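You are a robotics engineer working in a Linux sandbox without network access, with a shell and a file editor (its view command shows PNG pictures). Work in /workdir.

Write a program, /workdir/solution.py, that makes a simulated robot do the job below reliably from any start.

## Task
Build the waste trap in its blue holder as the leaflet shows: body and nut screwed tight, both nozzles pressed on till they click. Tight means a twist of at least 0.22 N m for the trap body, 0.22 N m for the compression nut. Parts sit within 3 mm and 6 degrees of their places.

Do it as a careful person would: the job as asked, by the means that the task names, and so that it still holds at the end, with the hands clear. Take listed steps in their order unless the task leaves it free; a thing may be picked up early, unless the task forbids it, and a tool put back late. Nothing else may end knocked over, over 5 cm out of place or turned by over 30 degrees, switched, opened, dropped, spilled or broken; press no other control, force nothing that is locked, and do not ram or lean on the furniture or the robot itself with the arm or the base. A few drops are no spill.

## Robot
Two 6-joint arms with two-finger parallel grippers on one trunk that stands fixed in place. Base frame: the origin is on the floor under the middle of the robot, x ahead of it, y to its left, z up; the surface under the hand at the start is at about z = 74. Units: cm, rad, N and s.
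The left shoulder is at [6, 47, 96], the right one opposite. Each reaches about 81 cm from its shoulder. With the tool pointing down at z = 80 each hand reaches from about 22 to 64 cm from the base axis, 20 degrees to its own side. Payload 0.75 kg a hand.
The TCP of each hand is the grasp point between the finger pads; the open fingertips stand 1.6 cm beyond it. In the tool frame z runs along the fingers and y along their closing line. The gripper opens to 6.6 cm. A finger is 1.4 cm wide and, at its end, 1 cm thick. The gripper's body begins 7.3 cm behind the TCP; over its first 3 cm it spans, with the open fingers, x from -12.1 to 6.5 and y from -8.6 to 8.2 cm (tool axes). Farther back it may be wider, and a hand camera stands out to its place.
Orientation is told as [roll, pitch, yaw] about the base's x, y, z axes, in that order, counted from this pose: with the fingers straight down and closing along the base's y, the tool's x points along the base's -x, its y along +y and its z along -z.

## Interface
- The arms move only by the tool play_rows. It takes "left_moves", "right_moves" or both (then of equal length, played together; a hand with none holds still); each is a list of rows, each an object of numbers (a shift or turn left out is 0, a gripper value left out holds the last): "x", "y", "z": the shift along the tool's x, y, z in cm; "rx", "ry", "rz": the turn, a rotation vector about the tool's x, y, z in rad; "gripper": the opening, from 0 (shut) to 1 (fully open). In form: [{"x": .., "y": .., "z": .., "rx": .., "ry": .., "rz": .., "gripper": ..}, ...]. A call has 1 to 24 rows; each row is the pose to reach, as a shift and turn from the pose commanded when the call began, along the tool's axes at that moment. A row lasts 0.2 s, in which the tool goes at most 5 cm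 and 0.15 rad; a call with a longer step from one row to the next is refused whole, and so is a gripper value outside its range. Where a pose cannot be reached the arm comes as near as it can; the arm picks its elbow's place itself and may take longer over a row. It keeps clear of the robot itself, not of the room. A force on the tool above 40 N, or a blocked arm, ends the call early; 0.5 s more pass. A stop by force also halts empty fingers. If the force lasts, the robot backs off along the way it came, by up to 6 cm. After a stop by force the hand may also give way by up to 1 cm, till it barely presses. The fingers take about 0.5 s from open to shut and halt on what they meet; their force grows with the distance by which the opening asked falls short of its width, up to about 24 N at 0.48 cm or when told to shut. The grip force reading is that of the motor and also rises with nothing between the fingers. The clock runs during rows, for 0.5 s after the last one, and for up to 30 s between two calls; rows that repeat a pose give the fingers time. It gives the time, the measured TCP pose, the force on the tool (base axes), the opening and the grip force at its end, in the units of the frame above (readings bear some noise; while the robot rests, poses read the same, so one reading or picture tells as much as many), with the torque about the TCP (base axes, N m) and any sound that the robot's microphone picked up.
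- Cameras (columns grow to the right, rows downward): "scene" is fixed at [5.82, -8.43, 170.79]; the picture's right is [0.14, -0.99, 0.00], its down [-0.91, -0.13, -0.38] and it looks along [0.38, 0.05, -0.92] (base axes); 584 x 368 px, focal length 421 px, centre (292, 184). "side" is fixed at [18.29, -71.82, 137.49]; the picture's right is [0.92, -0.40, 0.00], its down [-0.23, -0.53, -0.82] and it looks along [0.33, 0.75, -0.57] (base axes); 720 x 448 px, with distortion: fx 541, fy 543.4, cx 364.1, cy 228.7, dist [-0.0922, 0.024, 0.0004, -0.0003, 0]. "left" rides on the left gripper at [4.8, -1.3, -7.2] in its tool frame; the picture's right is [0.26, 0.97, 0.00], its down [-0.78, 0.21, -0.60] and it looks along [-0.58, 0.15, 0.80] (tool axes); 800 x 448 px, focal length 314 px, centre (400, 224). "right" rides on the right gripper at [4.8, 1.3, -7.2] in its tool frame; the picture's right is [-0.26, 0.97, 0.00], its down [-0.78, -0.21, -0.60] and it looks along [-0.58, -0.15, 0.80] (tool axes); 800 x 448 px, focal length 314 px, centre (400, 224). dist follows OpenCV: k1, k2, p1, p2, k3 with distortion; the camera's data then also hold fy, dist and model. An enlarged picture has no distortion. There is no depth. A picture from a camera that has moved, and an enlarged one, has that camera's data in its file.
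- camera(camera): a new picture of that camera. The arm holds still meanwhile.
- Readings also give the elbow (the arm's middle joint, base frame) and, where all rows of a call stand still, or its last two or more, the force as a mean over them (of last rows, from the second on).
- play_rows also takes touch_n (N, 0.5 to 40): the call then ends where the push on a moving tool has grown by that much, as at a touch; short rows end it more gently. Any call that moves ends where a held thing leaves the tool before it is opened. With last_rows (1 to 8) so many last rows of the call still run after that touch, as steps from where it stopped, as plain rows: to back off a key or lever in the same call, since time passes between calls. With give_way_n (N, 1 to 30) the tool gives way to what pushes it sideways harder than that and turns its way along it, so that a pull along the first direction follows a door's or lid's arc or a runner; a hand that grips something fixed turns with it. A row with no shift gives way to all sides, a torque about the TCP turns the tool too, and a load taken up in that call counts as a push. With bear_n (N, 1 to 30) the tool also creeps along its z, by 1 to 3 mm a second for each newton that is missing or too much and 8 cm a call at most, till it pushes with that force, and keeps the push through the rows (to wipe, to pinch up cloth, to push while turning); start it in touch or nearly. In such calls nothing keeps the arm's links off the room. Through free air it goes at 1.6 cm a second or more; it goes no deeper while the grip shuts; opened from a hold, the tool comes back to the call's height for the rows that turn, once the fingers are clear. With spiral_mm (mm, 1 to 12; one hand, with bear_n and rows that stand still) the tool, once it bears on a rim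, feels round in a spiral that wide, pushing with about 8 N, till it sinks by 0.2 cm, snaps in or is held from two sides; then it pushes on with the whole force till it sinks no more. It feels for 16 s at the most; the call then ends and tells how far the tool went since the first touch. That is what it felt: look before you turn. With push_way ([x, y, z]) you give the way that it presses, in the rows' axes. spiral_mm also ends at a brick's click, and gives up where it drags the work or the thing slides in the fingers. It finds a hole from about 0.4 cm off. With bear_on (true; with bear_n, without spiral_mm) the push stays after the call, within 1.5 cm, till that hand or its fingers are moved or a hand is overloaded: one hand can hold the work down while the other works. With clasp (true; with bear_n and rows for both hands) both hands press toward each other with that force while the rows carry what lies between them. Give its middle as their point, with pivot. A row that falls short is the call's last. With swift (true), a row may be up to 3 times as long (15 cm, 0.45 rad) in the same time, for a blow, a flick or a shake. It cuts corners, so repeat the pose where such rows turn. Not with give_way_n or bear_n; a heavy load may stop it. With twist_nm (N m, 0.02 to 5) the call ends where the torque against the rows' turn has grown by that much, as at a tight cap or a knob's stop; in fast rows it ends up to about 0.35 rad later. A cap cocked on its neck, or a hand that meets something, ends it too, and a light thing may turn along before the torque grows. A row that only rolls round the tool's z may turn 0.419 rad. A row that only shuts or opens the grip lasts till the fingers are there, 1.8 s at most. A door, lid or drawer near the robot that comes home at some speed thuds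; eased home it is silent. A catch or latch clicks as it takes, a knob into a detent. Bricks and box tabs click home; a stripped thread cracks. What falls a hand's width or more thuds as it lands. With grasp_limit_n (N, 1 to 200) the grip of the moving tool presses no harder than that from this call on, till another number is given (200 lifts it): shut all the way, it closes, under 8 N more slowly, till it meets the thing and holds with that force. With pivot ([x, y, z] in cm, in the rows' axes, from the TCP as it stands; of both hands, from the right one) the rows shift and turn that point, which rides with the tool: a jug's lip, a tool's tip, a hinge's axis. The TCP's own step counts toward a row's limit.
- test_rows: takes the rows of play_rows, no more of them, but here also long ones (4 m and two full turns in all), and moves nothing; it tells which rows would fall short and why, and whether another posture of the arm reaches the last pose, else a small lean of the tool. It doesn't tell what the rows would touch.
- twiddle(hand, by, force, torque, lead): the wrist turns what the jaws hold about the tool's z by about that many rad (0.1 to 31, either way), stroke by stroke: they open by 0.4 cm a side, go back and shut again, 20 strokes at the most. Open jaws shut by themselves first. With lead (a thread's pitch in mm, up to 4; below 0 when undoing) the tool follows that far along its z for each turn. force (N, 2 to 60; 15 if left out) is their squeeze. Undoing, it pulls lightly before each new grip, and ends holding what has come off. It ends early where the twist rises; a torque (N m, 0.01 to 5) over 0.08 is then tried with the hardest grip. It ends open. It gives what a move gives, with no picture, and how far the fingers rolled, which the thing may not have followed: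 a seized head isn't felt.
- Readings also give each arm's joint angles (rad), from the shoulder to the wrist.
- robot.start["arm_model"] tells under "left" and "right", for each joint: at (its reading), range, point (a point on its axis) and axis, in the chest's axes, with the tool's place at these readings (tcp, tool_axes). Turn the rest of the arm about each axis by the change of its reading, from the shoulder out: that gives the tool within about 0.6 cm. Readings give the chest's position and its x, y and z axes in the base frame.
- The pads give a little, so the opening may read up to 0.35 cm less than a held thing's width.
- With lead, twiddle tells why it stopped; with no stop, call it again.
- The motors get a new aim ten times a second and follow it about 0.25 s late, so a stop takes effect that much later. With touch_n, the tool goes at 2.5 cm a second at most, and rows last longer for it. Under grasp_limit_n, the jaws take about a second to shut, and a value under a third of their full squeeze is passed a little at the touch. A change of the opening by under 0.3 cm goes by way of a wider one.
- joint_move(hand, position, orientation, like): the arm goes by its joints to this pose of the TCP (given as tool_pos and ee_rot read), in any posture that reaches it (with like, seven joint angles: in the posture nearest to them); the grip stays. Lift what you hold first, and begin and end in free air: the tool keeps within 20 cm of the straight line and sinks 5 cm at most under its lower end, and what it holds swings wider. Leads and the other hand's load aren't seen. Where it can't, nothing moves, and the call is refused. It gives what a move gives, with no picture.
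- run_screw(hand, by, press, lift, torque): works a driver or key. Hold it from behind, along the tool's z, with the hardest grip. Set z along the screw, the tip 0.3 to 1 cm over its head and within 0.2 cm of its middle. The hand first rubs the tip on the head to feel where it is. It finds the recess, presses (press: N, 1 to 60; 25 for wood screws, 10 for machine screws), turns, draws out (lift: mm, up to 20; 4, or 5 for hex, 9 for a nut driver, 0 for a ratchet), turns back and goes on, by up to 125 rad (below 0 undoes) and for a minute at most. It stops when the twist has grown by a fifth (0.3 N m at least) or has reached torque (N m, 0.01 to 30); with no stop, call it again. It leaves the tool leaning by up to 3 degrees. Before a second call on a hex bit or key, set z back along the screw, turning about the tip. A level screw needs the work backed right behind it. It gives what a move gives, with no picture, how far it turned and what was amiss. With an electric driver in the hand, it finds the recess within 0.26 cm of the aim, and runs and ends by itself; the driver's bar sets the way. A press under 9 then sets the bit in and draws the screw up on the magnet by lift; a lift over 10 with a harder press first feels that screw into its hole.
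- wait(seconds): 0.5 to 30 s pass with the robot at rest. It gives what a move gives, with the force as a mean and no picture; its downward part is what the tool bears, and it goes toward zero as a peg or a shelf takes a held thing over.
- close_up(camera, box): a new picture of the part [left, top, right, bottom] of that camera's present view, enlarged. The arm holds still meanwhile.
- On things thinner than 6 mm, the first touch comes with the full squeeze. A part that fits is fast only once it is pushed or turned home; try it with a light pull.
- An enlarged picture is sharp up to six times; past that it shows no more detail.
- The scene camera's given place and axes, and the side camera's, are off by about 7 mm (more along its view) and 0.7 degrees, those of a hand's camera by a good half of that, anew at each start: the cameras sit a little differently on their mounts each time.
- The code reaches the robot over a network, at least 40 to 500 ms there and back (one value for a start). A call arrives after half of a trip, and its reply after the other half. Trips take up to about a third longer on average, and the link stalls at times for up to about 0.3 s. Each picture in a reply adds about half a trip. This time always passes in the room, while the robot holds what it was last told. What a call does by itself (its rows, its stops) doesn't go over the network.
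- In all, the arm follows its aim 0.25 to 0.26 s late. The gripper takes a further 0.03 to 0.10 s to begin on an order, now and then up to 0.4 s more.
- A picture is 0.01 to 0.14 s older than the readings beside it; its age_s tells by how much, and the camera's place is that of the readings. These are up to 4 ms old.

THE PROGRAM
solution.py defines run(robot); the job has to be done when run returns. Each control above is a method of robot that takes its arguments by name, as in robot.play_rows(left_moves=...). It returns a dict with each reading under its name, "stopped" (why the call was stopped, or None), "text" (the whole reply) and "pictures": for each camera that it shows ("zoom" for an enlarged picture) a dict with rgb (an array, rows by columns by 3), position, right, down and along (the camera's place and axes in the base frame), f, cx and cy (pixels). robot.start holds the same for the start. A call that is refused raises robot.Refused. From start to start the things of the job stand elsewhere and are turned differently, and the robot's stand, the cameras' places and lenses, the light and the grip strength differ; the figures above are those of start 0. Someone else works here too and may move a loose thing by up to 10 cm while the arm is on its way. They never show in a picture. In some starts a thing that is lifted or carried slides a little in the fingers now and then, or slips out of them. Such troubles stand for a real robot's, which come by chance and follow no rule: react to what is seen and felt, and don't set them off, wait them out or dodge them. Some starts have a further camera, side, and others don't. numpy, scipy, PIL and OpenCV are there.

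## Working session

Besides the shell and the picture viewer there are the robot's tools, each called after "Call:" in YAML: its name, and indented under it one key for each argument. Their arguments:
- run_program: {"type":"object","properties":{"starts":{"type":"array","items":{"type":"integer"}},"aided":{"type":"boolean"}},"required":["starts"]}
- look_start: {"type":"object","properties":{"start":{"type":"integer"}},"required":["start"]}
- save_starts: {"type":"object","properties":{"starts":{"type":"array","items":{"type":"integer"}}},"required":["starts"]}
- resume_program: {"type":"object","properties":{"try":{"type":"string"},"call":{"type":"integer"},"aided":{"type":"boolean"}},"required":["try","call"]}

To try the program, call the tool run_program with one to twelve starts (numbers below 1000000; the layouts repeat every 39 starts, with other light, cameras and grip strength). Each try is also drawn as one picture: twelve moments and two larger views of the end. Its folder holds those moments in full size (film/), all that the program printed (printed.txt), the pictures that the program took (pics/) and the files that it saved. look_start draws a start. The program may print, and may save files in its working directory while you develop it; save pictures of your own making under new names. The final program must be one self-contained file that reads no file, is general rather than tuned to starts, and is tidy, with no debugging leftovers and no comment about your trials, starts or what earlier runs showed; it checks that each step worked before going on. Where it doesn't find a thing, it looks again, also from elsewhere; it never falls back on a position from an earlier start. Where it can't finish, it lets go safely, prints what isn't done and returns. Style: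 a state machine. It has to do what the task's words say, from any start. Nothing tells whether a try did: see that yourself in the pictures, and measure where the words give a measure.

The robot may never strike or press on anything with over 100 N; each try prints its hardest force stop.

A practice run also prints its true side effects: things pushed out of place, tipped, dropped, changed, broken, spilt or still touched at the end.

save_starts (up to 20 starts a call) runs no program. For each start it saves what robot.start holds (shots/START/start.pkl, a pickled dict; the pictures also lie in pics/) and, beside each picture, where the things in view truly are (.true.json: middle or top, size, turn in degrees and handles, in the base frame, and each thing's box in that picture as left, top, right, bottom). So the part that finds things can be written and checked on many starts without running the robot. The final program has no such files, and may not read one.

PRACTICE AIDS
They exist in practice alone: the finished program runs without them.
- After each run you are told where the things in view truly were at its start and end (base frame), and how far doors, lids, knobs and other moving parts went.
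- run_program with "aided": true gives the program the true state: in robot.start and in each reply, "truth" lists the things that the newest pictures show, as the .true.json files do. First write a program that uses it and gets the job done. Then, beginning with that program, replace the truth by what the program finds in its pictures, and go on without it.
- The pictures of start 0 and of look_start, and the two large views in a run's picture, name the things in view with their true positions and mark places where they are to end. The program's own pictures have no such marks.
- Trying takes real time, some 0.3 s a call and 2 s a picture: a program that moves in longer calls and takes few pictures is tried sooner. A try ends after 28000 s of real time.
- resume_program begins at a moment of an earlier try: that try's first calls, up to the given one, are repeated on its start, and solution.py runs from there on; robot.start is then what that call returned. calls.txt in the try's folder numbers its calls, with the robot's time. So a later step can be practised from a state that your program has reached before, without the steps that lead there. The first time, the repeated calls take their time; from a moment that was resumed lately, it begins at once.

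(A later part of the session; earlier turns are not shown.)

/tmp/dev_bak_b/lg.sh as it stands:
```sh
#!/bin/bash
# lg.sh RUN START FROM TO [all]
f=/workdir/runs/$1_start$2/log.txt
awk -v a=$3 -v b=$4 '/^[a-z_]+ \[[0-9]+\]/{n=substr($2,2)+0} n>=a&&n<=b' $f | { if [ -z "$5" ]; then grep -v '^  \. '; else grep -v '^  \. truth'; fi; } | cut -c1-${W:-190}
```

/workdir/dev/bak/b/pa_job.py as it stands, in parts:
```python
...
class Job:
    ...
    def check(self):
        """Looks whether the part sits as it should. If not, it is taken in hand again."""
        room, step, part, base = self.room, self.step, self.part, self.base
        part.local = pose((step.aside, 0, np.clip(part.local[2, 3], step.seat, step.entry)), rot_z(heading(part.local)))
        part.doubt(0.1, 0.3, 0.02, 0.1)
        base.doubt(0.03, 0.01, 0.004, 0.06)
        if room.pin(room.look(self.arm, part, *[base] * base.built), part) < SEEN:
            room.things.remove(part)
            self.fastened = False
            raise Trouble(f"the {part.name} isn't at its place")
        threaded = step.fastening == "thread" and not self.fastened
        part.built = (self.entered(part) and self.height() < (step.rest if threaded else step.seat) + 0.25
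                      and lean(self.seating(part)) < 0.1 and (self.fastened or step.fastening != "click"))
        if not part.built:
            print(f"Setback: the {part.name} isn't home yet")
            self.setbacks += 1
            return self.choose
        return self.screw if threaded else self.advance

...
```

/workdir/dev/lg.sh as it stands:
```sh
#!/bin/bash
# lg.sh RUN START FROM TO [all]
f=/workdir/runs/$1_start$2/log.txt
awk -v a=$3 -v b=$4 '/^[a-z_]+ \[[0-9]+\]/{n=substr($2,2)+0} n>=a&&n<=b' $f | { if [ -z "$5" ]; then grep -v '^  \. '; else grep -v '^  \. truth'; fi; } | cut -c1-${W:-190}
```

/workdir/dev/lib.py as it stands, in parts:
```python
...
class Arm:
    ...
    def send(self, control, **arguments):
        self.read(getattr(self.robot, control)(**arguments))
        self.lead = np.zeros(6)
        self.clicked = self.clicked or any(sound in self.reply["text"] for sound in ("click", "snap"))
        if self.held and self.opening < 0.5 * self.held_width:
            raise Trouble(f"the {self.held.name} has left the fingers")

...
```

```bash
cd /workdir/runs; for d in 04[234]_start*; do echo "== $d"; awk '/^[a-z_]+ \[[0-9]+\]/{p=($4=="cone" && ($1=="insert"||$1=="stuck"||$1=="check"||$1=="release"))} p' $d/log.txt | grep -E "touch|seated|after" | cut -c1-110 | sed 's/ op .*//; s/  */ /g'; done | head -230
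```

```text
== 042_start326
== 042_start333
== 043_start326
 . touch [-0.11 -0. 8.39] lean 0.1 yaw 74 F [-15. -19. -2.]
 . touch [-0.01 0.02 7.74] lean 0.3 yaw 74 F [7. 8. 4.]
 . touch [-0.09 0.14 7.69] lean 0.8 yaw 75 F [-6. -8. 3.]
 seated True cone [-0.06 -0.06 7.42] lean 0.5 yaw 75 (seat 7.42)
== 043_start333
 . touch [-0.13 -0.08 8.66] lean 0.4 yaw -15 F [2. 2. 4.]
 . touch [-0.01 -0. 8.13] lean 0.3 yaw -15 F [-2. -3. 2.]
 . touch [-0.04 0.03 7.7 ] lean 0.4 yaw -15 F [0. 2. 6.]
 seated True cone [-0.03 -0.02 7.47] lean 2.2 yaw -14 (seat 7.42)
== 043_start334
 . touch [-0.01 0.03 8.46] lean 0.1 yaw -15 F [0. 0. 3.]
 . touch [-0.07 0.09 7.98] lean 0.3 yaw -15 F [-0. -1. 4.]
 . touch [-0.05 0.08 7.64] lean 0.4 yaw -15 F [-0. -2. 6.]
 seated True cone [-0.04 0.01 7.46] lean 0.4 yaw -15 (seat 7.42)
== 043_start335
 . touch [ 0.02 -0. 8.27] lean 0.1 yaw -46 F [ 3. -4. 2.]
 . touch [-0.03 -0.08 7.74] lean 0.1 yaw -46 F [ 2. -2. 7.]
 . touch [0.05 0.13 7.66] lean 0.6 yaw -46 F [-0. 0. 12.]
 seated True cone [-0.02 0.01 7.45] lean 0.2 yaw -45 (seat 7.42)
== 043_start336
 . touch [0.04 0.02 8.56] lean 0.0 yaw 14 F [-3. -4. 4.]
 . touch [ 0.02 -0.07 7.92] lean 0.2 yaw 15 F [-4. -6. 1.]
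 . touch [0. 0.05 7.43] lean 0.2 yaw 15 F [-2. -2. 3.]
 seated True cone [-0.02 -0.03 7.4 ] lean 0.3 yaw 15 (seat 7.42)
== 043_start337
 . touch [-0.14 -0.06 7.93] lean 0.3 yaw -15 F [ 6. -8. 1.]
 . touch [0.16 0.04 7.82] lean 0.7 yaw -16 F [ 2. -5. 13.]
 . touch [ 0.18 -0. 7.81] lean 0.6 yaw -15 F [-6. 7. 9.]
 . touch [0.16 0.04 7.79] lean 0.8 yaw -16 F [ 2. -2. 15.]
 . after [0.01 0.17 7.78] lean 1.2 yaw -16 F [ 2. -2. 15.]
 seated True cone [ 0.01 -0. 7.46] lean 0.3 yaw -15 (seat 7.42)
== 043_start338
 . touch [-0.03 -0.03 8.38] lean 0.2 yaw 60 F [ 1. -0. 5.]
 . touch [ 0.02 -0. 7.86] lean 0.2 yaw 60 F [ 4. -5. 8.]
 . touch [0.27 0.02 7.82] lean 0.5 yaw 60 F [ 6. -8. 14.]
 . touch [0.18 0.09 7.84] lean 0.8 yaw 60 F [ 5. -8. 15.]
 . after [-0.02 0.1 7.86] lean 1.1 yaw 60 F [ 5. -8. 15.]
 seated True cone [-0.04 0.05 7.44] lean 0.1 yaw 61 (seat 7.42)
== 043_start339
 . touch [0.07 0. 8.19] lean 0.2 yaw 15 F [ 2. -1. 5.]
 . touch [-0.03 -0.08 7.76] lean 0.3 yaw 15 F [ 2. -3. 6.]
 . touch [0.18 0.05 7.75] lean 0.4 yaw 15 F [-1. -0. 9.]
 . touch [0.15 0.07 7.67] lean 0.9 yaw 15 F [ 1. -4. 11.]
 seated True cone [-0.01 0.07 7.44] lean 0.3 yaw 17 (seat 7.42)
== 043_start340
 . touch [-0.17 0.04 9.01] lean 0.8 yaw 45 F [-0. -0. 3.]
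 . touch [-0. -0.03 8.75] lean 0.1 yaw 45 F [ -9. -14. -0.]
 . touch [0.14 0.04 8.3 ] lean 0.4 yaw 44 F [1. 2. 5.]
 . touch [-0.05 -0.12 7.77] lean 0.4 yaw 44 F [-3. -5. 3.]
 . touch [-0.15 -0.02 7.73] lean 0.4 yaw 44 F [-2. -3. 7.]
 . touch [-0.03 0.21 7.31] lean 0.9 yaw 45 F [2. 4. 6.]
 seated True cone [0.01 0.04 7.38] lean 0.0 yaw 44 (seat 7.42)
== 043_start341
 . touch [-0. 0.08 8.33] lean 0.1 yaw 15 F [1. 2. 5.]
 . touch [ 0.05 -0. 7.72] lean 0.5 yaw 15 F [1. 2. 6.]
 . touch [-0.09 0.06 7.49] lean 0.4 yaw 15 F [2. 1. 6.]
 seated True cone [-0. 0.06 7.43] lean 0.2 yaw 16 (seat 7.42)
== 043_start342
 . touch [0.07 0.11 8.28] lean 0.2 yaw 75 F [ 9. 11. 2.]
 . touch [-0.01 0.09 7.88] lean 0.3 yaw 75 F [-2. -2. 5.]
 . touch [-0.12 0.28 7.87] lean 0.9 yaw 74 F [ 8. 8. 10.]
 . touch [0.03 0.09 7.84] lean 0.4 yaw 75 F [ -8. -11. 6.]
 . after [0. 0.06 7.84] lean 0.3 yaw 75 F [ -8. -11. 6.]
 seated True cone [0.1 0.07 7.56] lean 2.5 yaw 75 (seat 7.42)
== 043_start343
 . touch [-0.03 -0.01 8.21] lean 0.2 yaw -15 F [-0. 1. 5.]
 . touch [-0.04 -0. 7.61] lean 0.2 yaw -15 F [ 3. -2. 5.]
 seated True cone [-0.02 -0.01 7.43] lean 0.5 yaw -15 (seat 7.42)
== 044_start344
 . touch [-0.2 0.11 8.39] lean 0.4 yaw -75 F [ -5. -15. 0.]
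 . touch [0.04 0.05 8.16] lean 0.2 yaw -75 F [1. 2. 3.]
 . touch [ 0.13 -0.1 7.75] lean 0.5 yaw -75 F [1. 3. 4.]
 . touch [0.03 0.05 7.36] lean 0.3 yaw -75 F [1. 4. 6.]
 seated True cone [ 0.01 -0.02 7.42] lean 0.5 yaw -74 (seat 7.42)
== 044_start345
 . touch [0.04 0.08 8.72] lean 0.3 yaw -1 F [0. 1. 4.]
 . touch [-0.06 0.05 8.33] lean 0.4 yaw -1 F [1. 2. 5.]
 . touch [0.01 0.01 7.73] lean 0.1 yaw -1 F [-0. 0. 2.]
 . touch [-0.08 0.1 7.7 ] lean 0.3 yaw -1 F [-1. -2. 10.]
 seated True cone [-0.08 0.04 7.42] lean 0.5 yaw -1 (seat 7.42)
== 044_start346
 . touch [-0.03 -0.07 8.5 ] lean 0.3 yaw -45 F [ 3. -2. 5.]
 . touch [0.01 0.14 8.15] lean 0.4 yaw -45 F [-11. 12. 0.]
 . touch [0.05 0.05 7.76] lean 0.1 yaw -45 F [ 2. -2. 6.]
 . touch [0.08 0.21 7.75] lean 0.6 yaw -45 F [ 9. -10. 10.]
 . touch [0.02 0.11 7.75] lean 0.7 yaw -45 F [ 10. -10. 11.]
 . after [ 0.05 -0.03 7.75] lean 0.4 yaw -45 F [ 10. -10. 11.]
 seated True cone [ 0.06 -0.04 7.44] lean 0.8 yaw -44 (seat 7.42)
== 044_start347
 . touch [ 0.15 -0. 8.61] lean 0.5 yaw -15 F [-4. 6. 4.]
 . touch [-0.08 -0.1 8.14] lean 0.2 yaw -15 F [-1. -0. 3.]
 . touch [0.07 0.13 7.97] lean 0.8 yaw -15 F [ 1. -2. 4.]
 . touch [-0.02 -0. 7.65] lean 0.3 yaw -15 F [-0. -0. 5.]
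 seated True cone [-0.01 -0.01 7.55] lean 2.5 yaw -15 (seat 7.42)
== 044_start348
 . touch [-0.03 -0.04 8.4 ] lean 0.1 yaw -16 F [ 1. -2. 4.]
 . touch [-0.02 -0.05 7.84] lean 0.1 yaw -16 F [ 0. -1. 6.]
 . touch [0.1 0.13 7.79] lean 0.9 yaw -16 F [ 0. -1. 11.]
 . touch [0.18 0.04 7.6 ] lean 0.8 yaw -15 F [-0. -1. 9.]
 seated True cone [-0.06 -0. 7.53] lean 2.4 yaw -13 (seat 7.42)
== 044_start349
 . touch [0.16 0. 7.96] lean 0.3 yaw 0 F [ -8. -11. -1.]
 . touch [ 0.02 -0.02 7.66] lean 0.2 yaw -0 F [ 0. -1. 7.]
 seated True cone [-0.01 -0.04 7.41] lean 0.3 yaw 0 (seat 7.42)
== 044_start350
 . touch [-0.13 -0. 7.8 ] lean 0.1 yaw -15 F [ 12. -15. 6.]
 . touch [-0.02 0.15 7.86] lean 0.7 yaw -15 F [ 4. -5. 9.]
 . touch [0.17 0.33 7.91] lean 1.3 yaw -15 F [ 7. -6. 10.]
 . after [-0.04 0.14 7.92] lean 1.6 yaw -15 F [ 7. -6. 10.]
 seated True cone [-0.14 -0.15 7.6 ] lean 4.6 yaw -14 (seat 7.42)
== 044_start351
 . touch [-0.06 -0.05 8.17] lean 0.2 yaw -30 F [ 2. -3. 4.]
 . touch [-0.01 -0.05 7.74] lean 0.2 yaw -30 F [-4. 7. 5.]
 . touch [0.18 0.03 7.78] lean 0.5 yaw -30 F [ 2. -2. 9.]
 . touch [0.15 0.31 7.64] lean 1.1 yaw -30 F [ 5. -8. 11.]
 seated True cone [-0.02 0.04 7.46] lean 0.4 yaw -28 (seat 7.42)
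== 044_start352
 . touch [-0.09 -0.01 7.97] lean 0.2 yaw 0 F [-0. -0. 5.]
 . touch [0.06 0.13 7.7 ] lean 0.3 yaw -0 F [-0. 3. 7.]
 seated True cone [0.01 0.01 7.47] lean 0.4 yaw 0 (seat 7.42)
== 044_start353
 . touch [ 0.14 -0.01 8.31] lean 0.1 yaw 45 F [2. 2. 5.]
 . touch [-0.08 -0.02 7.85] lean 0.1 yaw 45 F [-4. -4. 3.]
 . touch [-0.12 0.14 7.8 ] lean 0.6 yaw 45 F [ 3. 4. 11.]
 . touch [-0.16 0.24 7.8 ] lean 1.1 yaw 45 F [-1. -1. 12.]
 . after [-0.25 0.02 9.14] lean 0.9 yaw 45 F [ 1. 0. -5.]
 . touch [ 0.11 -0.08 8.38] lean 0.1 yaw 45 F [1. 2. 5.]
 . touch [ 0.07 -0.04 7.94] lean 0.1 yaw 45 F [-7. -7. 1.]
 . touch [-0.09 0.17 7.79] lean 0.8 yaw 45 F [-1. -2. 9.]
 . touch [-0.07 0.11 7.81] lean 0.6 yaw 45 F [-3. -4. 7.]
 . touch [-0.16 0.13 7.79] lean 0.8 yaw 45 F [ 2. 1. 10.]
 . after [-0.17 0.09 9.4 ] lean 0.5 yaw 45 F [ 9. 9. -2.]
 . touch [-0.05 -0.19 7.83] lean 0.3 yaw 135 F [0. 0. 5.]
 . touch [-0.22 0.13 7.77] lean 0.7 yaw 135 F [ 3. 3. 14.]
 . touch [-0.15 0.16 7.75] lean 0.9 yaw 135 F [ 6. 5. 17.]
 . after [-0.09 -0.12 7.73] lean 2.4 yaw 135 F [ 6. 5. 17.]
 seated True cone [-0.01 -0.07 7.45] lean 0.4 yaw 134 (seat 7.42)
== 044_start354
 . touch [ 0. -0.07 8.6 ] lean 0.3 yaw 76 F [2. 1. 4.]
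 . touch [ 0.01 -0.1 8.23] lean 0.3 yaw 76 F [1. 1. 4.]
 . touch [0.04 0.12 7.92] lean 0.3 yaw 75 F [-0. -2. 2.]
 . touch [ 0.1 -0.02 7.5 ] lean 0.5 yaw 75 F [1. 1. 4.]
 seated True cone [ 0.01 -0.03 7.42] lean 0.2 yaw 75 (seat 7.42)
== 044_start355
 . touch [ 0.11 -0.08 8.3 ] lean 0.5 yaw -15 F [-6. 7. 3.]
 . touch [0.1 0.11 8.15] lean 0.6 yaw -16 F [-1. 1. 4.]
 . touch [-0.19 0.06 7.77] lean 0.4 yaw -15 F [ 0. -1. 6.]
 . touch [0.01 0.2 7.79] lean 0.7 yaw -15 F [-4. 7. 8.]
 . touch [ 0.17 -0.07 7.57] lean 1.3 yaw -14 F [-2. 4. 8.]
 seated True cone [-0.14 -0.13 7.56] lean 5.4 yaw -12 (seat 7.42)
```

```bash
cd /workdir/runs; grep -l "left the fingers" */printed.txt | while read f; do d=$(dirname $f); grep -q PROVOKED $d/log.txt 2>/dev/null && continue; echo "$d: $(grep 'left the fingers' $f | tr '\n' ';' | sed 's/Setback: the //g; s/ has left the fingers//g') => $(tail -1 $f | cut -c1-60)"; done; ls -d */ | wc -l
```

```text
026_start117: bottom; => Not done: bottom, catcher, seal, body, cone, nut, pipe, valv
035_start35: seal;cone; => The trap is built.
037_start34: pipe; => The trap is built.
037_start68: catcher;washer; => Not done: washer
039_start38: pipe; => The trap is built.
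042_start333: bottom; => Not done: bottom, catcher, seal, body, cone, nut, pipe, valv
044_start344: body;pipe; => The trap is built.
044_start352: bottom; => The trap is built.
045_start360: bottom; => Not done: bottom, catcher, seal, body, cone, nut, pipe, valv
232
```

```bash
cd /workdir/dev; cat p9_plan.py
```

```text
# ---------------------------------------------------------------- keeping clear, and choosing grasps

def lattice(x, y, z, gap):
    return np.array(list(itertools.product(*(np.linspace(a, b, int((b - a) / gap) + 2) for a, b in (x, y, z)))))


def finger_points():
    """Points on one finger, from its least and greatest x and y at several z."""
    known, *bounds = np.transpose([(-7.3, -3.4, 3.3, 0.7, 2.5), (-4, -2.3, 3.0, 0.5, 2.3), (-3, -1.9, 1.8, 0.4, 2.2),
                                   (0, -0.8, 1.2, 0, 1.2), (1.6, -0.7, 0.9, 0, 1.0)])
    depths = np.r_[np.arange(1.6, -1, -0.4), np.arange(-1.5, -7.4, -0.8)]
    sections = zip(depths, *(np.interp(depths, known, bound) for bound in bounds))
    return np.array([(x, y, z) for z, x0, x1, y0, y1 in sections for x in np.linspace(x0, x1, 3) for y in (y0, y1)])


FINGER_POINTS = finger_points()
BODY_POINTS = np.vstack([lattice((-3.3, 2.6), (-8.6, 8.6), (-10.4, -7.2), 2.0),
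                         lattice((-4, 3.5), (-4, 4), (-20, -10), 3.0),
                         lattice((-12.2, -3), (-2.8, 2.8), (-14, -7.3), 2.5),
                         lattice((2.5, 6.6), (-2.8, 2.8), (-11, -6.8), 2.0),
                         *(np.linspace((-3.3, y, z), (-12.2, -2.8, z), 7)[1:-1]
                           for y, z in ((-8.6, -7.3), (-8.6, -10.4), (-5.7, -7.3)))])


@functools.lru_cache(64)
def hand_points(opening):
    """Points all over the gripper in the tool frame, and the room that each needs beyond the fingertips'."""
    finger = FINGER_POINTS + [0, opening / 2, 0]
    points = np.vstack([finger, finger * [1, -1, 1], BODY_POINTS])
    return points, np.clip(-0.1 * points[:, 2], 0, 0.8)


def clearances(points, needs, things, enough):
    """How far each point keeps from the things beyond its need, up to enough."""
    least, squares = np.full(len(points), float(enough)), np.einsum("ij,ij->i", points, points)
    for thing in things:
        T = thing.T
        for piece, (middle, radius) in zip(thing.solid.pieces, thing.solid.balls):
            middle = carry(T, middle)
            near = np.flatnonzero(squares - points @ (2 * middle) + middle @ middle < (radius + needs + enough) ** 2)
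            if len(near):
                beyond = piece.distance((points[near] - T[:3, 3]) @ T[:3, :3]) - needs[near]
                least[near] = np.minimum(least[near], beyond)
    return least


def forearm(arm, q):
    return np.linspace(*arm.linkage.chain(q)[:2], 8)


def arm_clearance(arm, q, things, enough):
    """How far the whole arm and its load keep from the things and the table at joint readings q."""
    T, (points, needs) = arm.true(q), hand_points(arm.opening)
    load = carry(arm.held.local, arm.held.solid.corners) if arm.held else np.zeros((0, 3))
    points = np.vstack([carry(T, points), carry(T, load), forearm(arm, q)])
    needs = np.r_[needs, np.zeros(len(load)), np.full(8, 4.5)]
    return min(clearances(points, needs, things, enough).min(), (points[:, 2] - needs).min() - TABLE)


def climb(arm, q, things):
    """Joint readings, each with its clearance, that lead from q up and into the open in short steps."""
    steps = [(q, arm_clearance(arm, q, things, 3.0))]
    for _ in range(9):
        (q, room), T = steps[-1], arm.true(steps[-1][0])
        inward = unit((arm.linkage.shoulder - T[:3, 3]) * [1, 1, 0])
        slants = [0 * UP, inward, 3 * inward, -inward, np.cross(UP, inward), np.cross(inward, UP)]
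        options = [arm.joints(shifted(T, 3 * unit(UP + slant))) for slant in slants] + [q - 0.05 * np.eye(6)[1]]
        rated = [(via, arm_clearance(arm, via, things, 3.0)) for via in options
                 if via is not None and arm.linkage.allows(via) and np.abs(via - q).max() < 0.4]
        if not (rated := [option for option in rated if option[1] > min(room, 0.8) - 0.3]):
            break
        steps.append(max(rated, key=lambda option: option[1] + 0.15 * arm.true(option[0])[2, 3]))
    return steps


def route(arm, goal, things):
    """Joint readings that lead to goal with as much room as may be, or None: up, across, and down."""
    up, down = climb(arm, arm.q, things), climb(arm, goal, things)
    for wanted in (2.5, 1.5, 0.8):
        for i, j in sorted(itertools.product(range(len(up)), range(len(down))), key=sum):
            (a, room_a), (b, room_b) = up[i], down[j]
            between = np.linspace(a, b, int(np.abs(b - a).max() / 0.05) + 3)[1:-1]
            if min(room_a, room_b) >= wanted and all(arm_clearance(arm, q, things, 3.0) >= wanted for q in between):
                return [q for q, _ in up[1:i + 1] + down[j::-1]]
    return None


# For each part: its width where it is gripped, how high above its foot the fingertips end, and the usual pitch.
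GRIPS = {"bottom": (5.64, 2.5, 0.2), "catcher": (1.3, 3.95, 0.1), "seal": (5.76, -0.25, 0.1), "body": (4.4, 6.1, 0.0),
         "cone": (4.29, 0.28, 0.1), "nut": (5.28, 0.5, 0.0), "pipe": (4.2, 9.9, 0.0), "valve": (1.2, 1.85, 0.2),
         "nozzle": (2.08, 1.6, 0.1), "washer": (3.98, 0.55, 0.1)}
# The width and the height at which a part is gripped from the side of its foot.
FOOT_GRIPS = {"bottom": (5.64, 3.0), "catcher": (3.94, 1.0), "body": (5.8, 0.8), "cone": (4.29, 0.6),
              "nut": (5.28, 0.9), "pipe": (3.2, 2.0), "valve": (1.6, 0.7), "nozzle": (3.24, 0.6), "washer": (3.98, 0.9)}
# How far askew a part may be let go and still right itself.
ASKEW = {"bottom": 0.45, "catcher": 0.6, "seal": 0.6, "body": 0.35, "cone": 1.3, "nut": 0.7, "pipe": 0.0,
         "valve": 0.25, "nozzle": 0.45, "washer": 1.3}
# The parts from which the fingers open farther than usual, so that they can't catch on the pipe's fittings.
RELEASE = {"valve": 2.0, "nozzle": 2.0}
ON_SIDE = 1.42
PINCH, CAMERA = np.array([0.1, 0.0, 1.0]), np.array([4.8, 0.0, -7.2])
# Scores of transfers: below AWKWARD other ways are weighed, and each detour costs DETOUR.
AWKWARD, HOPELESS, DETOUR = -1.8, -6.0, 0.7


class Hold:
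    """A grip on a part: the tool's pose in the part's frame, pitched away from the part's axis.

    The fingers stop short of the usual depth by back, and come to the part wider than it by play.
    At a seat it costs more if the camera can't see the part's foot, or if the hand lies flat or must press aslant."""

    def __init__(self, name, yaw, pitch, back=0.0, play=1.6):
        self.name, self.yaw, self.pitch = name, yaw, pitch
        self.width, tips, usual = GRIPS[name]
        height = tips + 0.6 * np.cos(pitch) + 0.7 * abs(np.sin(pitch))
        if abs(pitch) > 1.7:
            self.width, height = FOOT_GRIPS.get(name, (self.width, height))
        R = hand_axes(yaw, pitch)
        self.T = pose(height * UP - R @ (PINCH + back * UP), R)
        self.cost = min(abs(pitch - usual), 0.8) + back + 0.4 * (1.6 - play)
        foot = inverse(self.T)[:3, 3] - CAMERA
        self.seat_cost = (3 * max(0.2 + np.arctan2(foot[0], foot[2]), 0) + max(abs(pitch) - 0.8, 0)
                          + (name == "nozzle") * 1.5 * max(abs(pitch) - 0.25, 0))
        self.wide = min(self.width + play, OPEN)
        self.loose = min(self.width + RELEASE.get(name, 0.8), OPEN)

    def variants(self, step):
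        return [Hold(self.name, self.yaw + 2 * step * i, self.pitch + step * j, back, play)
                for i in (-1, 0, 1) for j in (-1, 0, 1) for back in (0, 0.3) for play in (1.6, 0.7)]


def sides(thing):
    """The yaws of the grips that close level on a thing as it rests."""
    up = thing.T[2, :3]
    return TURNS if up[2] > 0.8 else TURNS[::2] if up[2] < -0.8 else np.arctan2(up[1], up[0]) + np.array([0, np.pi])


def holds(thing):
    if lean(thing.T) < FALLEN:
        pitches = (-0.2, 0, 0.1, 0.2, 0.35, 0.5, 0.7, 0.9) + (-0.45, 1.05, 1.2) * int(lean(thing.T) > 0.12)
        return [Hold(thing.name, yaw, pitch) for yaw in TURNS for pitch in pitches]
    return [Hold(thing.name, yaw, sign * pitch, back) for yaw in sides(thing) for sign in (1, -1)
            for pitch in np.arange(0.05, 2.7, 0.1) if abs(pitch - lean(thing.T)) < 1.1 for back in (0, 0.35)]


def away(T):
    """The direction in which a hand leaves the pose T: between upward and backward."""
    return unit(UP - T[:3, 2])


def ease(arm, T, opening, things, rise):
    """From 0 down: how comfortably the hand comes to the pose T from where the shift rise puts it."""
    points, needs = hand_points(opening)
    points, joints = carry(T, points), []
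    if T[2, 2] > -0.3 or abs(T[2, 1]) > 0.5 or (over := (points[:, 2] - needs).min() - TABLE) < -0.9:
        return -np.inf
    for shift in (0, rise, 2.5 * UP):
        joints.append(q := arm.joints(shifted(T, shift)))
        if q is None or not arm.linkage.allows(q, 0.04) or np.abs(q - joints[0]).max() > 0.8:
            return -np.inf
    swept = np.vstack([points, points + 0.4 * rise, points + rise, forearm(arm, joints[0])])
    room = min(clearances(swept, np.r_[needs, needs, needs, np.full(8, 4.0)], things, 0.6).min(), over + 0.45)
    strain = np.mean([max(0.8 - q[2], 0) + max(0.5 - q[4], 0) + 0.03 * q[5] ** 2 + 0.1 * q[3] ** 2 for q in joints])
    shunned = sum(np.exp(-np.sum((T - failed) ** 2)) for failed in arm.shunned)
    return 2 * (room - 0.6) + 6 * min(room - 0.1, 0) + 15 * min(over + 0.02, 0) - strain - shunned


def pick_ease(arm, thing, hold, others):
    T = thing.T @ hold.T
    return ease(arm, T, hold.wide, others, 5 * away(T)) - hold.cost


def resting(name, point, R):
    """The pose of a part that rests on the table in the attitude R, with its middle over a point."""
    return dropped(name, pose(point - R @ (SHAPES[name].middle * UP), R))


def gap(thing, others):
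    """How far a thing keeps from the others, up to 2 cm."""
    points = carry(thing.T, thing.solid.corners)
    return clearances(points, np.zeros(len(points)), others, 2.0).min()


class Transfer:
    """A way to take a thing to a goal pose with one hand. As a detour, it ends on the table."""

    def __init__(self, score, thing=None, arm=None, hold=None, goal=None, detour=False):
        self.score, self.thing, self.arm, self.hold, self.goal, self.detour = score, thing, arm, hold, goal, detour
        self.ends = [thing.T @ hold.T, goal @ hold.T] if arm else []


def best_of(ways):
    return max(ways, key=lambda way: way.score, default=Transfer(-np.inf))


class Planner:
    """Finds how to take one thing somewhere, among the others."""

    def __init__(self, arms, holder, thing, others, picks=None):
        self.arms, self.holder, self.thing, self.others = arms, holder, thing, others
        self.picks = picks or self.rated((arm, hold) for hold in holds(thing) for arm in arms)
        for step in (0.065, 0.03):
            if picks is None and self.picks[0][0] < -1.0:
                finer = self.rated((arm, other) for _, arm, hold in self.picks[:6] for other in hold.variants(step))
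                self.picks = sorted(self.picks + finer, key=lambda pick: -pick[0])

    def rated(self, grips):
        """The grips as (score, arm, hold), best first."""
        picks = [(pick_ease(arm, self.thing, hold, self.others), arm, hold) for arm, hold in grips]
        return sorted(picks, key=lambda pick: -pick[0])

    def direct(self, goals, detour=False):
        """The easiest transfer to one of the (cost, pose) goals. A fallen trap bottom must be stood up first."""
        name, best, known = self.thing.name, Transfer(-np.inf), {}
        if name == "bottom" and lean(self.thing.T) > FALLEN and not detour:
            return best
        (costs, poses), rise = map(np.array, zip(*goals)), UP * (3.0 if detour else LIFT[name] + 0.5)
        for score, arm, hold in self.picks:
            scores, tools = score - costs - (0 if detour else hold.seat_cost), poses @ hold.T
            for k in np.flatnonzero((scores > max(best.score, HOPELESS)) & (np.abs(tools[:, 2, 1]) < 0.25)):
                if scores[k] > best.score:
                    if (key := (arm, (tools[k].round(2) + 0.0).tobytes())) not in known:
                        known[key] = ease(arm, tools[k], hold.loose, self.others, rise)
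                    if (total := scores[k] + known[key]) <= max(best.score, HOPELESS):
                        continue
                    if detour and gap(Thing(name, poses[k]), self.others) < 1.0:
                        costs[k] = np.inf
                    else:
                        best = Transfer(total, self.thing, arm, hold, poses[k], detour)
        return best

    def spots(self, shoulder, shunned, count):
        """A few free (cost, point) places for the thing, handy for that shoulder and far from the shunned points."""
        grid, radius, spots = spread_points((-9, -24), (12, 25), 2.0) - TABLE * UP, self.thing.solid.radius, []
        points = carry(self.holder.T, grid[grid[:, 0] > radius - 12.5])
        crowding = sum(np.maximum(17 - np.linalg.norm((points - place)[:, :2], axis=1), 0) for place in shunned)
        crowding -= clearances(points + 0.5 * UP, np.full(len(points), radius + 4), self.others, 0.0) * 2
        stretch = np.maximum(np.abs(np.linalg.norm((points - shoulder)[:, :2], axis=1) - 44) - 6, 0)
        for cost, point in sorted(zip(0.12 * crowding + 0.04 * stretch, points), key=lambda spot: spot[0]):
            if len(spots) < count and all(np.linalg.norm(point - other) > 9 for _, other in spots):
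                spots.append((cost, point))
        return spots

    def tipped(self, tilts, rest, turns, heights=(0.0,)):
        """The thing's (cost, pose) over the origin, tilted by so much on its way to the tilt rest."""
        yaws = sides(self.thing) if any(tilts) else (0.0,)
        poses = [(abs(tilt - rest), resting(self.thing.name, 0 * UP, rot_y(tilt) @ rot_z(-yaw)))
                 for tilt in set(tilts) for yaw in yaws]
        return [(cost + 0.2 * height, pose(height * UP, rot_z(turn)) @ T)
                for cost, T in poses for turn in turns for height in heights]

    def stagings(self, shoulder, *shunned):
        """Transfers to free spots, best first.

        A fallen thing is stood up or laid down head first, if need be askew so that it tips into place."""
        name, tilt, shunned = self.thing.name, lean(self.thing.T), (*shunned, self.holder.T[:3, 3])
        fallen = tilt > FALLEN or abs(self.picks[0][2].pitch) > 1.0
        askew, heights = ASKEW[name] * fallen, (0, 1.5, 3) if fallen and name in RINGS else (0,)
        options = [(self.tipped(np.linspace(0, askew, 3), 0.0, TURNS, heights), self.spots(shoulder, shunned, 5))]
        tilts = np.pi / 2 + np.linspace(0, 0.4 * (tilt > 2.0), 3)
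        for arm in self.arms if fallen and name not in RINGS else ():
            spots, back = self.spots(arm.linkage.shoulder, shunned, 2), arm.linkage.bearing(shunned[-1]) + np.pi
            options += [(self.tipped(tilts, np.pi / 2, [back + turn]), spots) for turn in (0, -0.6, 0.6)]
        ways = (self.direct([(cost + extra, shifted(T, point * [1, 1, 0])) for extra, T in goals], True)
                for goals, spots in options for cost, point in spots)
        return sorted((way for way in ways if way.arm), key=lambda way: -way.score)

    def plan(self, goals, shoulder, detours=2):
        """The first transfer on the easiest way to one of the goals, scored by the hardest on that way."""
        best = self.direct(goals)
        if best.score < AWKWARD and detours and self.picks[0][0] - DETOUR > best.score:
            ways = self.stagings(shoulder)
            for lying in (False, True):
                for way in [way for way in ways if (lean(way.goal) > ON_SIDE) == lying][:4]:
                    if min(way.score, -1.3 * lying) - DETOUR > best.score + 0.3:
                        staged = Thing(self.thing.name, settled(self.thing.name, way.goal))
                        onward = Planner(self.arms, self.holder, staged, self.others).plan(goals, shoulder, detours - 1)
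                        way.score = min(way.score, onward.score) - DETOUR
                        best = best_of([best, way])
        return best


def settled(name, T):
    """The pose in which a part comes to rest when it is let go on the table at T."""
    turn = swing(T[:3, 2], UP if lean(T) < ON_SIDE else T[:3, 2] * [1, 1, 0])
    return resting(name, carry(T, SHAPES[name].middle * UP), turn @ T[:3, :3])
```

```bash
cd /workdir/dev; for r in "042 333" "044 352" "026 117"; do set -- $r; echo "=== $r"; W=230 bash lg.sh $1 $2 0 60 all | grep -v "  \. [a-z]* \[" | head -50; done; cat ../runs/045_start360/printed.txt; ls ../runs/045_start360 ../runs/045_start360/film; sed -n 1,45p ../runs/045_start360/calls.txt | cut -c1-200
```

```text
=== 042 333
survey [0] t=0 bottom
choose [11] t=26 bottom
  . look 14 l [-0.17  0.16  0.1 ] [-0.1  0.1  0.2] 
  plan right score -0.00 pitch 11 detour False from [32.68  2.76 76.77] lean 0 bottom to [41.81 -4.63 75.2 ] lean 0 cpu 4.7
fetch [14] t=42 bottom
  . look 17 r [0.42 0.27 0.17] [-0.1  0.2 -0. ] 
  . pin bottom 0.56
  . look 19 r [0.01 0.   0.01] [-0.  0.  0.] 
  . pin bottom 0.55
  . grip 5.47 of 5.64 [-0.05 -0.05  3.3 ]
  . look 25 r [-0.  0. -0.] [ 0.1 -0.   0. ] 
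  . pin bottom 0.50
hover [25] t=74 bottom
   ! [26] stopped in row 10 (right hand): the held thing left the tool | 
>> Setback: the bottom has left the fingers
recover [26] t=80 bottom
   ! [27]  | heard: thud
search [29] t=85 bottom
  search bottom: None
  ? truly [([18.8, -76.2, 2.8], 90)]
  . look 37 l [ 0.06 -0.06 -0.07] [ 0.1 -0.1 -0. ] 
  search bottom: None
  . look 39 l [-0.14  0.23  0.12] [ 0.   0.  -0.1] 
  search bottom: None
  . look 42 r [-0.04 -0.05  0.01] [-0.1  0.  -0.1] 
  search bottom: [71.46  9.65 76.83] lean 93
choose [42] t=196 bottom
  . look 45 l [0.49 0.11 0.1 ] [-0.1  0.2 -0.2] bottom[0.3  0.02 0.29] [ 1.4 -2.7 -0.1]
  ? pin bottom 0.09 -> 0.19 moved [ 0.78 -0.18  0.17] lean 96->101
  ? sight False []
  ? truly [([18.8, -76.2, 2.8], 90)]
choose [45] t=234 bottom
search [45] t=234 bottom
  search bottom: None
  ? truly [([18.8, -76.2, 2.8], 90)]
  . look 53 l [ 0.01 -0.04 -0.06] [ 0.1 -0.1  0.2] 
  search bottom: None
  . look 55 l [-0.13  0.07 -0.04] [-0.1 -0.1  0. ] 
  search bottom: None
  . look 58 r [-0.01 -0.01  0.01] [-0.1  0.  -0. ] 
  search bottom: [71.54  9.44 76.83] lean 93
choose [58] t=340 bottom
  ? noway [([71.5, 9.4, 76.8], [0.36, -0.93, -0.05], False)]
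>> Setback: there is no way to grip the bottom
recover [58] t=340 bottom
=== 044 352
survey [0] t=0 bottom
choose [13] t=30 bottom
  . look 16 l [ 0.3  -0.48 -0.29] [ 1.1 -0.1  0.7] 
  plan left score -0.04 pitch 11 detour False from [32.66 22.67 76.79] lean 0 bottom to [36.04  1.23 75.2 ] lean 0 cpu 3.7
fetch [16] t=46 bottom
  . look 18 l [ 0.23 -0.15  0.14] [-0.1  1.  -0. ] 
  . pin bottom 0.53
  . look 20 l [-0.   -0.03  0.  ] [-0.  0. -0.] 
  . pin bottom 0.57
  . grip 5.53 of 5.64 [-0.04  0.06  3.26]
  . look 26 l [-0.   -0.02  0.02] [0. 0. 0.] 
  . pin bottom 0.52
hover [26] t=69 bottom
   ! [27] stopped in row 11 (left hand): the held thing left the tool | 
>> Setback: the bottom has left the fingers
recover [27] t=74 bottom
search [30] t=79 bottom
  search catcher: [36.09 10.16 76.5 ] lean 0
  search bottom: [33.47 17.06 76.81] lean 0
  ? truly [([33.9, 16.8, 76.8], 0)]
choose [38] t=84 bottom
  . look 40 l [ 0.04 -0.21 -0.1 ] [ 0.4 -0.1 -0.1] 
  . pin bottom 0.47
  ? sight True [([33.4, 17.0, 76.8], 0)]
  ? truly [([33.9, 16.8, 76.8], 0)]
  . look 42 l [ 0.   -0.   -0.01] [ 0. -0. -0.] 
  plan left score -0.12 pitch 11 detour False from [33.42 17.01 76.78] lean 0 bottom to [36.04  1.23 75.2 ] lean 0 cpu 6.8
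fetch [42] t=104 bottom
  . look 44 l [ 0.02 -0.02  0.03] [-0.   0.1  0.1] 
  . pin bottom 0.47
  . look 46 l [-0.01  0.01  0.01] [ 0.  0. -0.] 
  . pin bottom 0.59
  . grip 5.47 of 5.64 [0.03 0.02 3.32]
  . look 50 l [-0.    0.01 -0.  ] [-0.  0.  0.] 
  . pin bottom 0.56
hover [50] t=122 bottom
  . look 52 l [0.15 0.17 0.04] [-0.2 -0.2  0. ] 
  . pin bottom 0.45
  . look 54 l [-0.01 -0.02 -0.01] [ 0.  0. -0.] 
  . pin bottom 0.46
insert [57] t=140 bottom
=== 026 117
survey [0] t=0 bottom
  search pipe: [ 47.24 -19.19  76.02] lean 85
  search valve: [ 36.76 -14.41  74.79] lean 90
choose [13] t=29 bottom
  . look 16 r [ 0.32 -0.16  0.1 ] [ 0.1  0.2 -0. ] 
  plan right score -0.00 pitch 11 detour False from [49.17 -4.07 76.77] lean 0 bottom to [41.21 -4.03 75.2 ] lean 0 cpu 3.4
fetch [16] t=46 bottom
  . look 18 r [-0.01 -0.08  0.14] [-0.  -0.1  0.1] 
  . pin bottom 0.60
  . look 20 r [ 0.01  0.01 -0.02] [-0.1  0.   0. ] 
  . pin bottom 0.57
  . grip 5.46 of 5.64 [ 0.05 -0.08 -0.01]
  . look 26 r [-0.01 -0.01  0.01] [0. 0. 0.] 
  . pin bottom 0.50
hover [26] t=68 bottom
   ! [27] stopped in row 13 (right hand): the held thing left the tool | 
>> Setback: the bottom has left the fingers
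recover [27] t=73 bottom
search [30] t=78 bottom
  search nozzle: [ 32.89 -19.68  76.21] lean 0
  search valve: None
  search bottom: [ 37.85 -14.    76.79] lean 0
choose [38] t=83 bottom
  . look 40 r [ 0.08  0.2  -0.07] [ 0.2  0.3 -0.2] bottom[-0.14 -0.19 -0.01] [-0.3  0.1  0. ]
  plan right score -0.10 pitch 11 detour False from [ 37.7  -14.17  76.78] lean 0 bottom to [41.21 -4.03 75.2 ] lean 0 cpu 3.0
fetch [40] t=94 bottom
  . look 42 r [-0.05  0.1  -0.04] [-0.3 -0.1 -0. ] bottom[ 0.03  0.16 -0.03] [ 0.2 -1.   0. ]
  . pin bottom 0.32
  . look 44 r [ 0.02  0.04 -0.01] [-0.  0. -0.] 
  . pin bottom 0.31
  . grip 5.48 of 5.64 [-0.08  0.02 -0.01]
  . look 49 r [ 0.    0.02 -0.02] [ 0.  -0.1 -0. ] 
  ? pin bottom 0.28
hover [49] t=116 bottom
  . look 51 r [-0.06 -0.08  0.01] [-0.   0.   0.1] 
  ? pin bottom 0.28
  . look 53 r [-0.02 -0.    0.03] [-0. -0. -0.] 
  ? pin bottom 0.29
insert [53] t=127 bottom
Setback: the bottom has left the fingers
Setback: there is no way to grip the bottom
Setback: there is no way to grip the bottom
Setback: there is no way to grip the bottom
Setback: there is no way to grip the bottom
Setback: there is no way to grip the bottom
Not done: bottom, catcher, seal, body, cone, nut, pipe, valve, valve, nozzle, nozzle, washer
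../runs/045_start360:
calls.txt
film
film.png
pics
printed.txt
solution.py

../runs/045_start360/film:
00_0s.png
01_32s.png
02_60s.png
03_89s.png
04_133s.png
05_245s.png
06_306s.png
07_382s.png
08_443s.png
09_526s.png
10_625s.png
11_687s.png
1 3.7 s play_rows
2 7.6 s play_rows
3 7.7 s camera
4 8.2 s close_up
5 8.3 s close_up
6 8.4 s close_up
7 8.5 s close_up
8 8.6 s close_up
9 8.7 s close_up
10 24.7 s play_rows
11 28.5 s play_rows
12 29.1 s camera
13 32.1 s camera
14 40.9 s play_rows
15 44.9 s play_rows
16 44.9 s camera
17 52.7 s play_rows
18 52.7 s camera
19 59.7 s play_rows
20 59.8 s camera
21 68.0 s play_rows
22 68.0 s camera
23 72.4 s play_rows
24 72.5 s camera
25 76.7 s play_rows
26 78.1 s play_rows
27 79.5 s play_rows
28 80.9 s play_rows
29 82.9 s play_rows
30 82.9 s camera
31 88.8 s play_rows
32 90.2 s play_rows
33 92.5 s play_rows
34 93.7 s play_rows
35 98.9 s play_rows
36 99.0 s camera
37 99.1 s close_up
38 99.2 s close_up
39 99.3 s close_up
40 99.4 s close_up
41 99.5 s close_up
42 99.6 s close_up
43 133.2 s play_rows
44 133.2 s camera
45 167.6 s play_rows
```

```bash
cd /workdir/runs; grep -H "PROVOKED" */log.txt | sed 's/\/log.txt:>> PROVOKED drop of//' | while read d n rest; do l=$(grep -A25 "PROVOKED drop of $n" $d/log.txt | grep -m1 "truly" | cut -c1-90); echo "$d $n $rest $l => $(tail -1 $d/printed.txt | cut -c1-40)"; done
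```

```text
027_start158 bottom at [ 1.   2.1 15.8]   ? truly [([39.4, 13.7, 76.8], 90)] => Not done: catcher, seal, body, cone, nut
027_start159 bottom at [-0.   0.   7.7]   ? truly [([41.3, -8.8, 78.9], 35)] => Not done: catcher, seal, body, cone, nut
027_start161 bottom at [-0.  -0.   7.5]   ? truly [([26.9, 6.3, 76.8], 90)] => Not done: bottom, catcher, seal, body, c
027_start164 bottom at [-0.1 -0.1  7.7]   ? truly [([41.7, -3.6, 78.8], 60)] => Not done: bottom, catcher, seal, body, c
027_start168 bottom at [ 0.1 -0.1 10.2]   ? truly [([42.6, 16.4, 76.9], 72)] => Not done: catcher, seal, body, cone, nut
027_start169 bottom at [3.7 6.1 8.8]   ? truly [([44.7, 31.8, 76.8], 0)] => Not done: catcher, seal, body, cone, nut
027_start171 bottom at [-0.2  1.5 10.3]   ? truly [([34.6, 15.6, 76.8], 0)] => Not done: catcher, seal, body, cone, nut
027_start172 bottom at [-0.2 -0.1  7.4]   ? truly [([39.8, -0.5, 79.6], 0)] => Not done: catcher, seal, body, cone, nut
027_start173 bottom at [ 0.2 -0.1  7.6]   ? truly [([49.4, 17.4, 76.8], 0)] => Not done: catcher, seal, body, cone, nut
027_start174 bottom at [-0.5  7.   8.8]   ? truly [([31.8, 25.7, 76.8], 0)] => Not done: catcher, seal, body, cone, nut
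027_start178 bottom at [ 0.2 -0.3 10.9]   ? truly [([20.8, 9.7, 76.4], 99)] => Not done: bottom, catcher, seal, body, c
027_start179 bottom at [11.6  9.6  9.6]   ? truly [([51.2, 34.4, 76.9], 81)] => Not done: catcher, seal, body, cone, nut
032_start161 bottom at [0.1 0.1 7.6]   ? truly [([36.2, 1.6, 78.8], 22)] => Not done: catcher, seal, body, cone, nut
032_start164 bottom at [ 0.1 -0.1  8. ]   ? truly [([41.6, 5.1, 76.8], 180)] => Not done: catcher, seal, body, cone, nut
032_start234 bottom at [-0.1 -0.2  9.9]   ? truly [([49.8, -2.8, 76.8], 0)] => Not done: catcher, seal, body, cone, nut
032_start236 bottom at [-2.3  9.6 11.3]   ? truly [([33.9, 1.2, 76.8], 90)] => Not done: catcher, seal, body, cone, nut
032_start238 bottom at [-2.4 11.9  9.6]   ? truly [([28.7, 21.8, 76.8], 0)] => Not done: catcher, seal, body, cone, nut
032_start241 bottom at [ 0.2  3.  10.1]   ? truly [([45.9, 26.1, 76.8], 0)] => Not done: catcher, seal, body, cone, nut
032_start243 bottom at [0.2 0.1 8.6]   ? truly [([30.9, 28.2, 76.8], 0)] => Not done: catcher, seal, body, cone, nut
032_start244 bottom at [0.2 1.7 9.9]   ? truly [([40.9, 20.5, 76.8], 0)] => Not done: catcher, seal, body, cone, nut
032_start247 bottom at [0.1 0.2 9.9]   ? truly [([48.0, 18.4, 76.9], 81)] => Not done: catcher, seal, body, cone, nut
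032_start251 bottom at [ 0.1 -0.1  7.4]   ? truly [([44.1, -27.3, 76.8], 0)] => Not done: catcher, seal, body, cone, nut
032_start255 bottom at [ 0.2 -0.1  7.9]   ? truly [([43.1, -21.9, 76.8], 0)] => Not done: catcher, seal, body, cone, nut
032_start258 bottom at [-0.3  0.2  7.1]   ? truly [([36.7, -3.6, 78.7], 52)] => Not done: catcher, seal, body, cone, nut
034_start274 nozzle at [-0.1  4.3 28.1]   ? truly [([53.3, 8.8, 76.2], 102), ([32.2, -24.5, 76.2], 0)] => Not done: nozzle, washer
034_start275 nut at [ 13.2 -13.   15.6]   ? truly [([58.8, -36.9, 75.1], 0)] => The trap is built.
034_start276 valve at [-0.2  4.9 25.2]   ? truly [([56.1, 19.8, 74.8], 90), ([49.7, -9.4, 75.4], 0)] => The trap is built.
034_start277 nut at [ 2.5  0.5 25.6]   ? truly [([44.5, 3.7, 75.1], 0)] => The trap is built.
034_start279 seal at [ 0.8  0.3 14.7]   ? truly [([53.2, 15.3, 74.7], 9)] => The trap is built.
034_start280 valve at [-0.1 -8.8 25.7]   ? truly [([40.6, -8.7, 74.8], 90), ([41.5, -15.4, 75.4], 0)] => The trap is built.
034_start282 pipe at [ 1.3 -1.5 26.2]   ? truly [([49.7, 4.1, 76.5], 81)] => Not done: pipe, valve, valve, nozzle, no
034_start283 nut at [-1.8 -2.8 21.9]   ? truly [([31.9, -3.6, 75.1], 0)] => The trap is built.
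034_start286 seal at [ 1.1  0.6 14.6]   ? truly [([48.6, 19.7, 74.8], 11)] => The trap is built.
034_start290 catcher at [ 0.2 -0.  11.1]   ? truly [([42.5, -4.7, 81.7], 71)] => The trap is built.
034_start292 cone at [-0.  -0.  21.6]   ? truly [([-78.2, 101.6, 0.4], 180)] => Not done: cone, nut, pipe, valve, valve,
034_start294 pipe at [ 0.1 -0.2 22.3]   ? truly [([42.4, -3.1, 93.2], 14)] => Not done: pipe, valve, valve, nozzle, no
```

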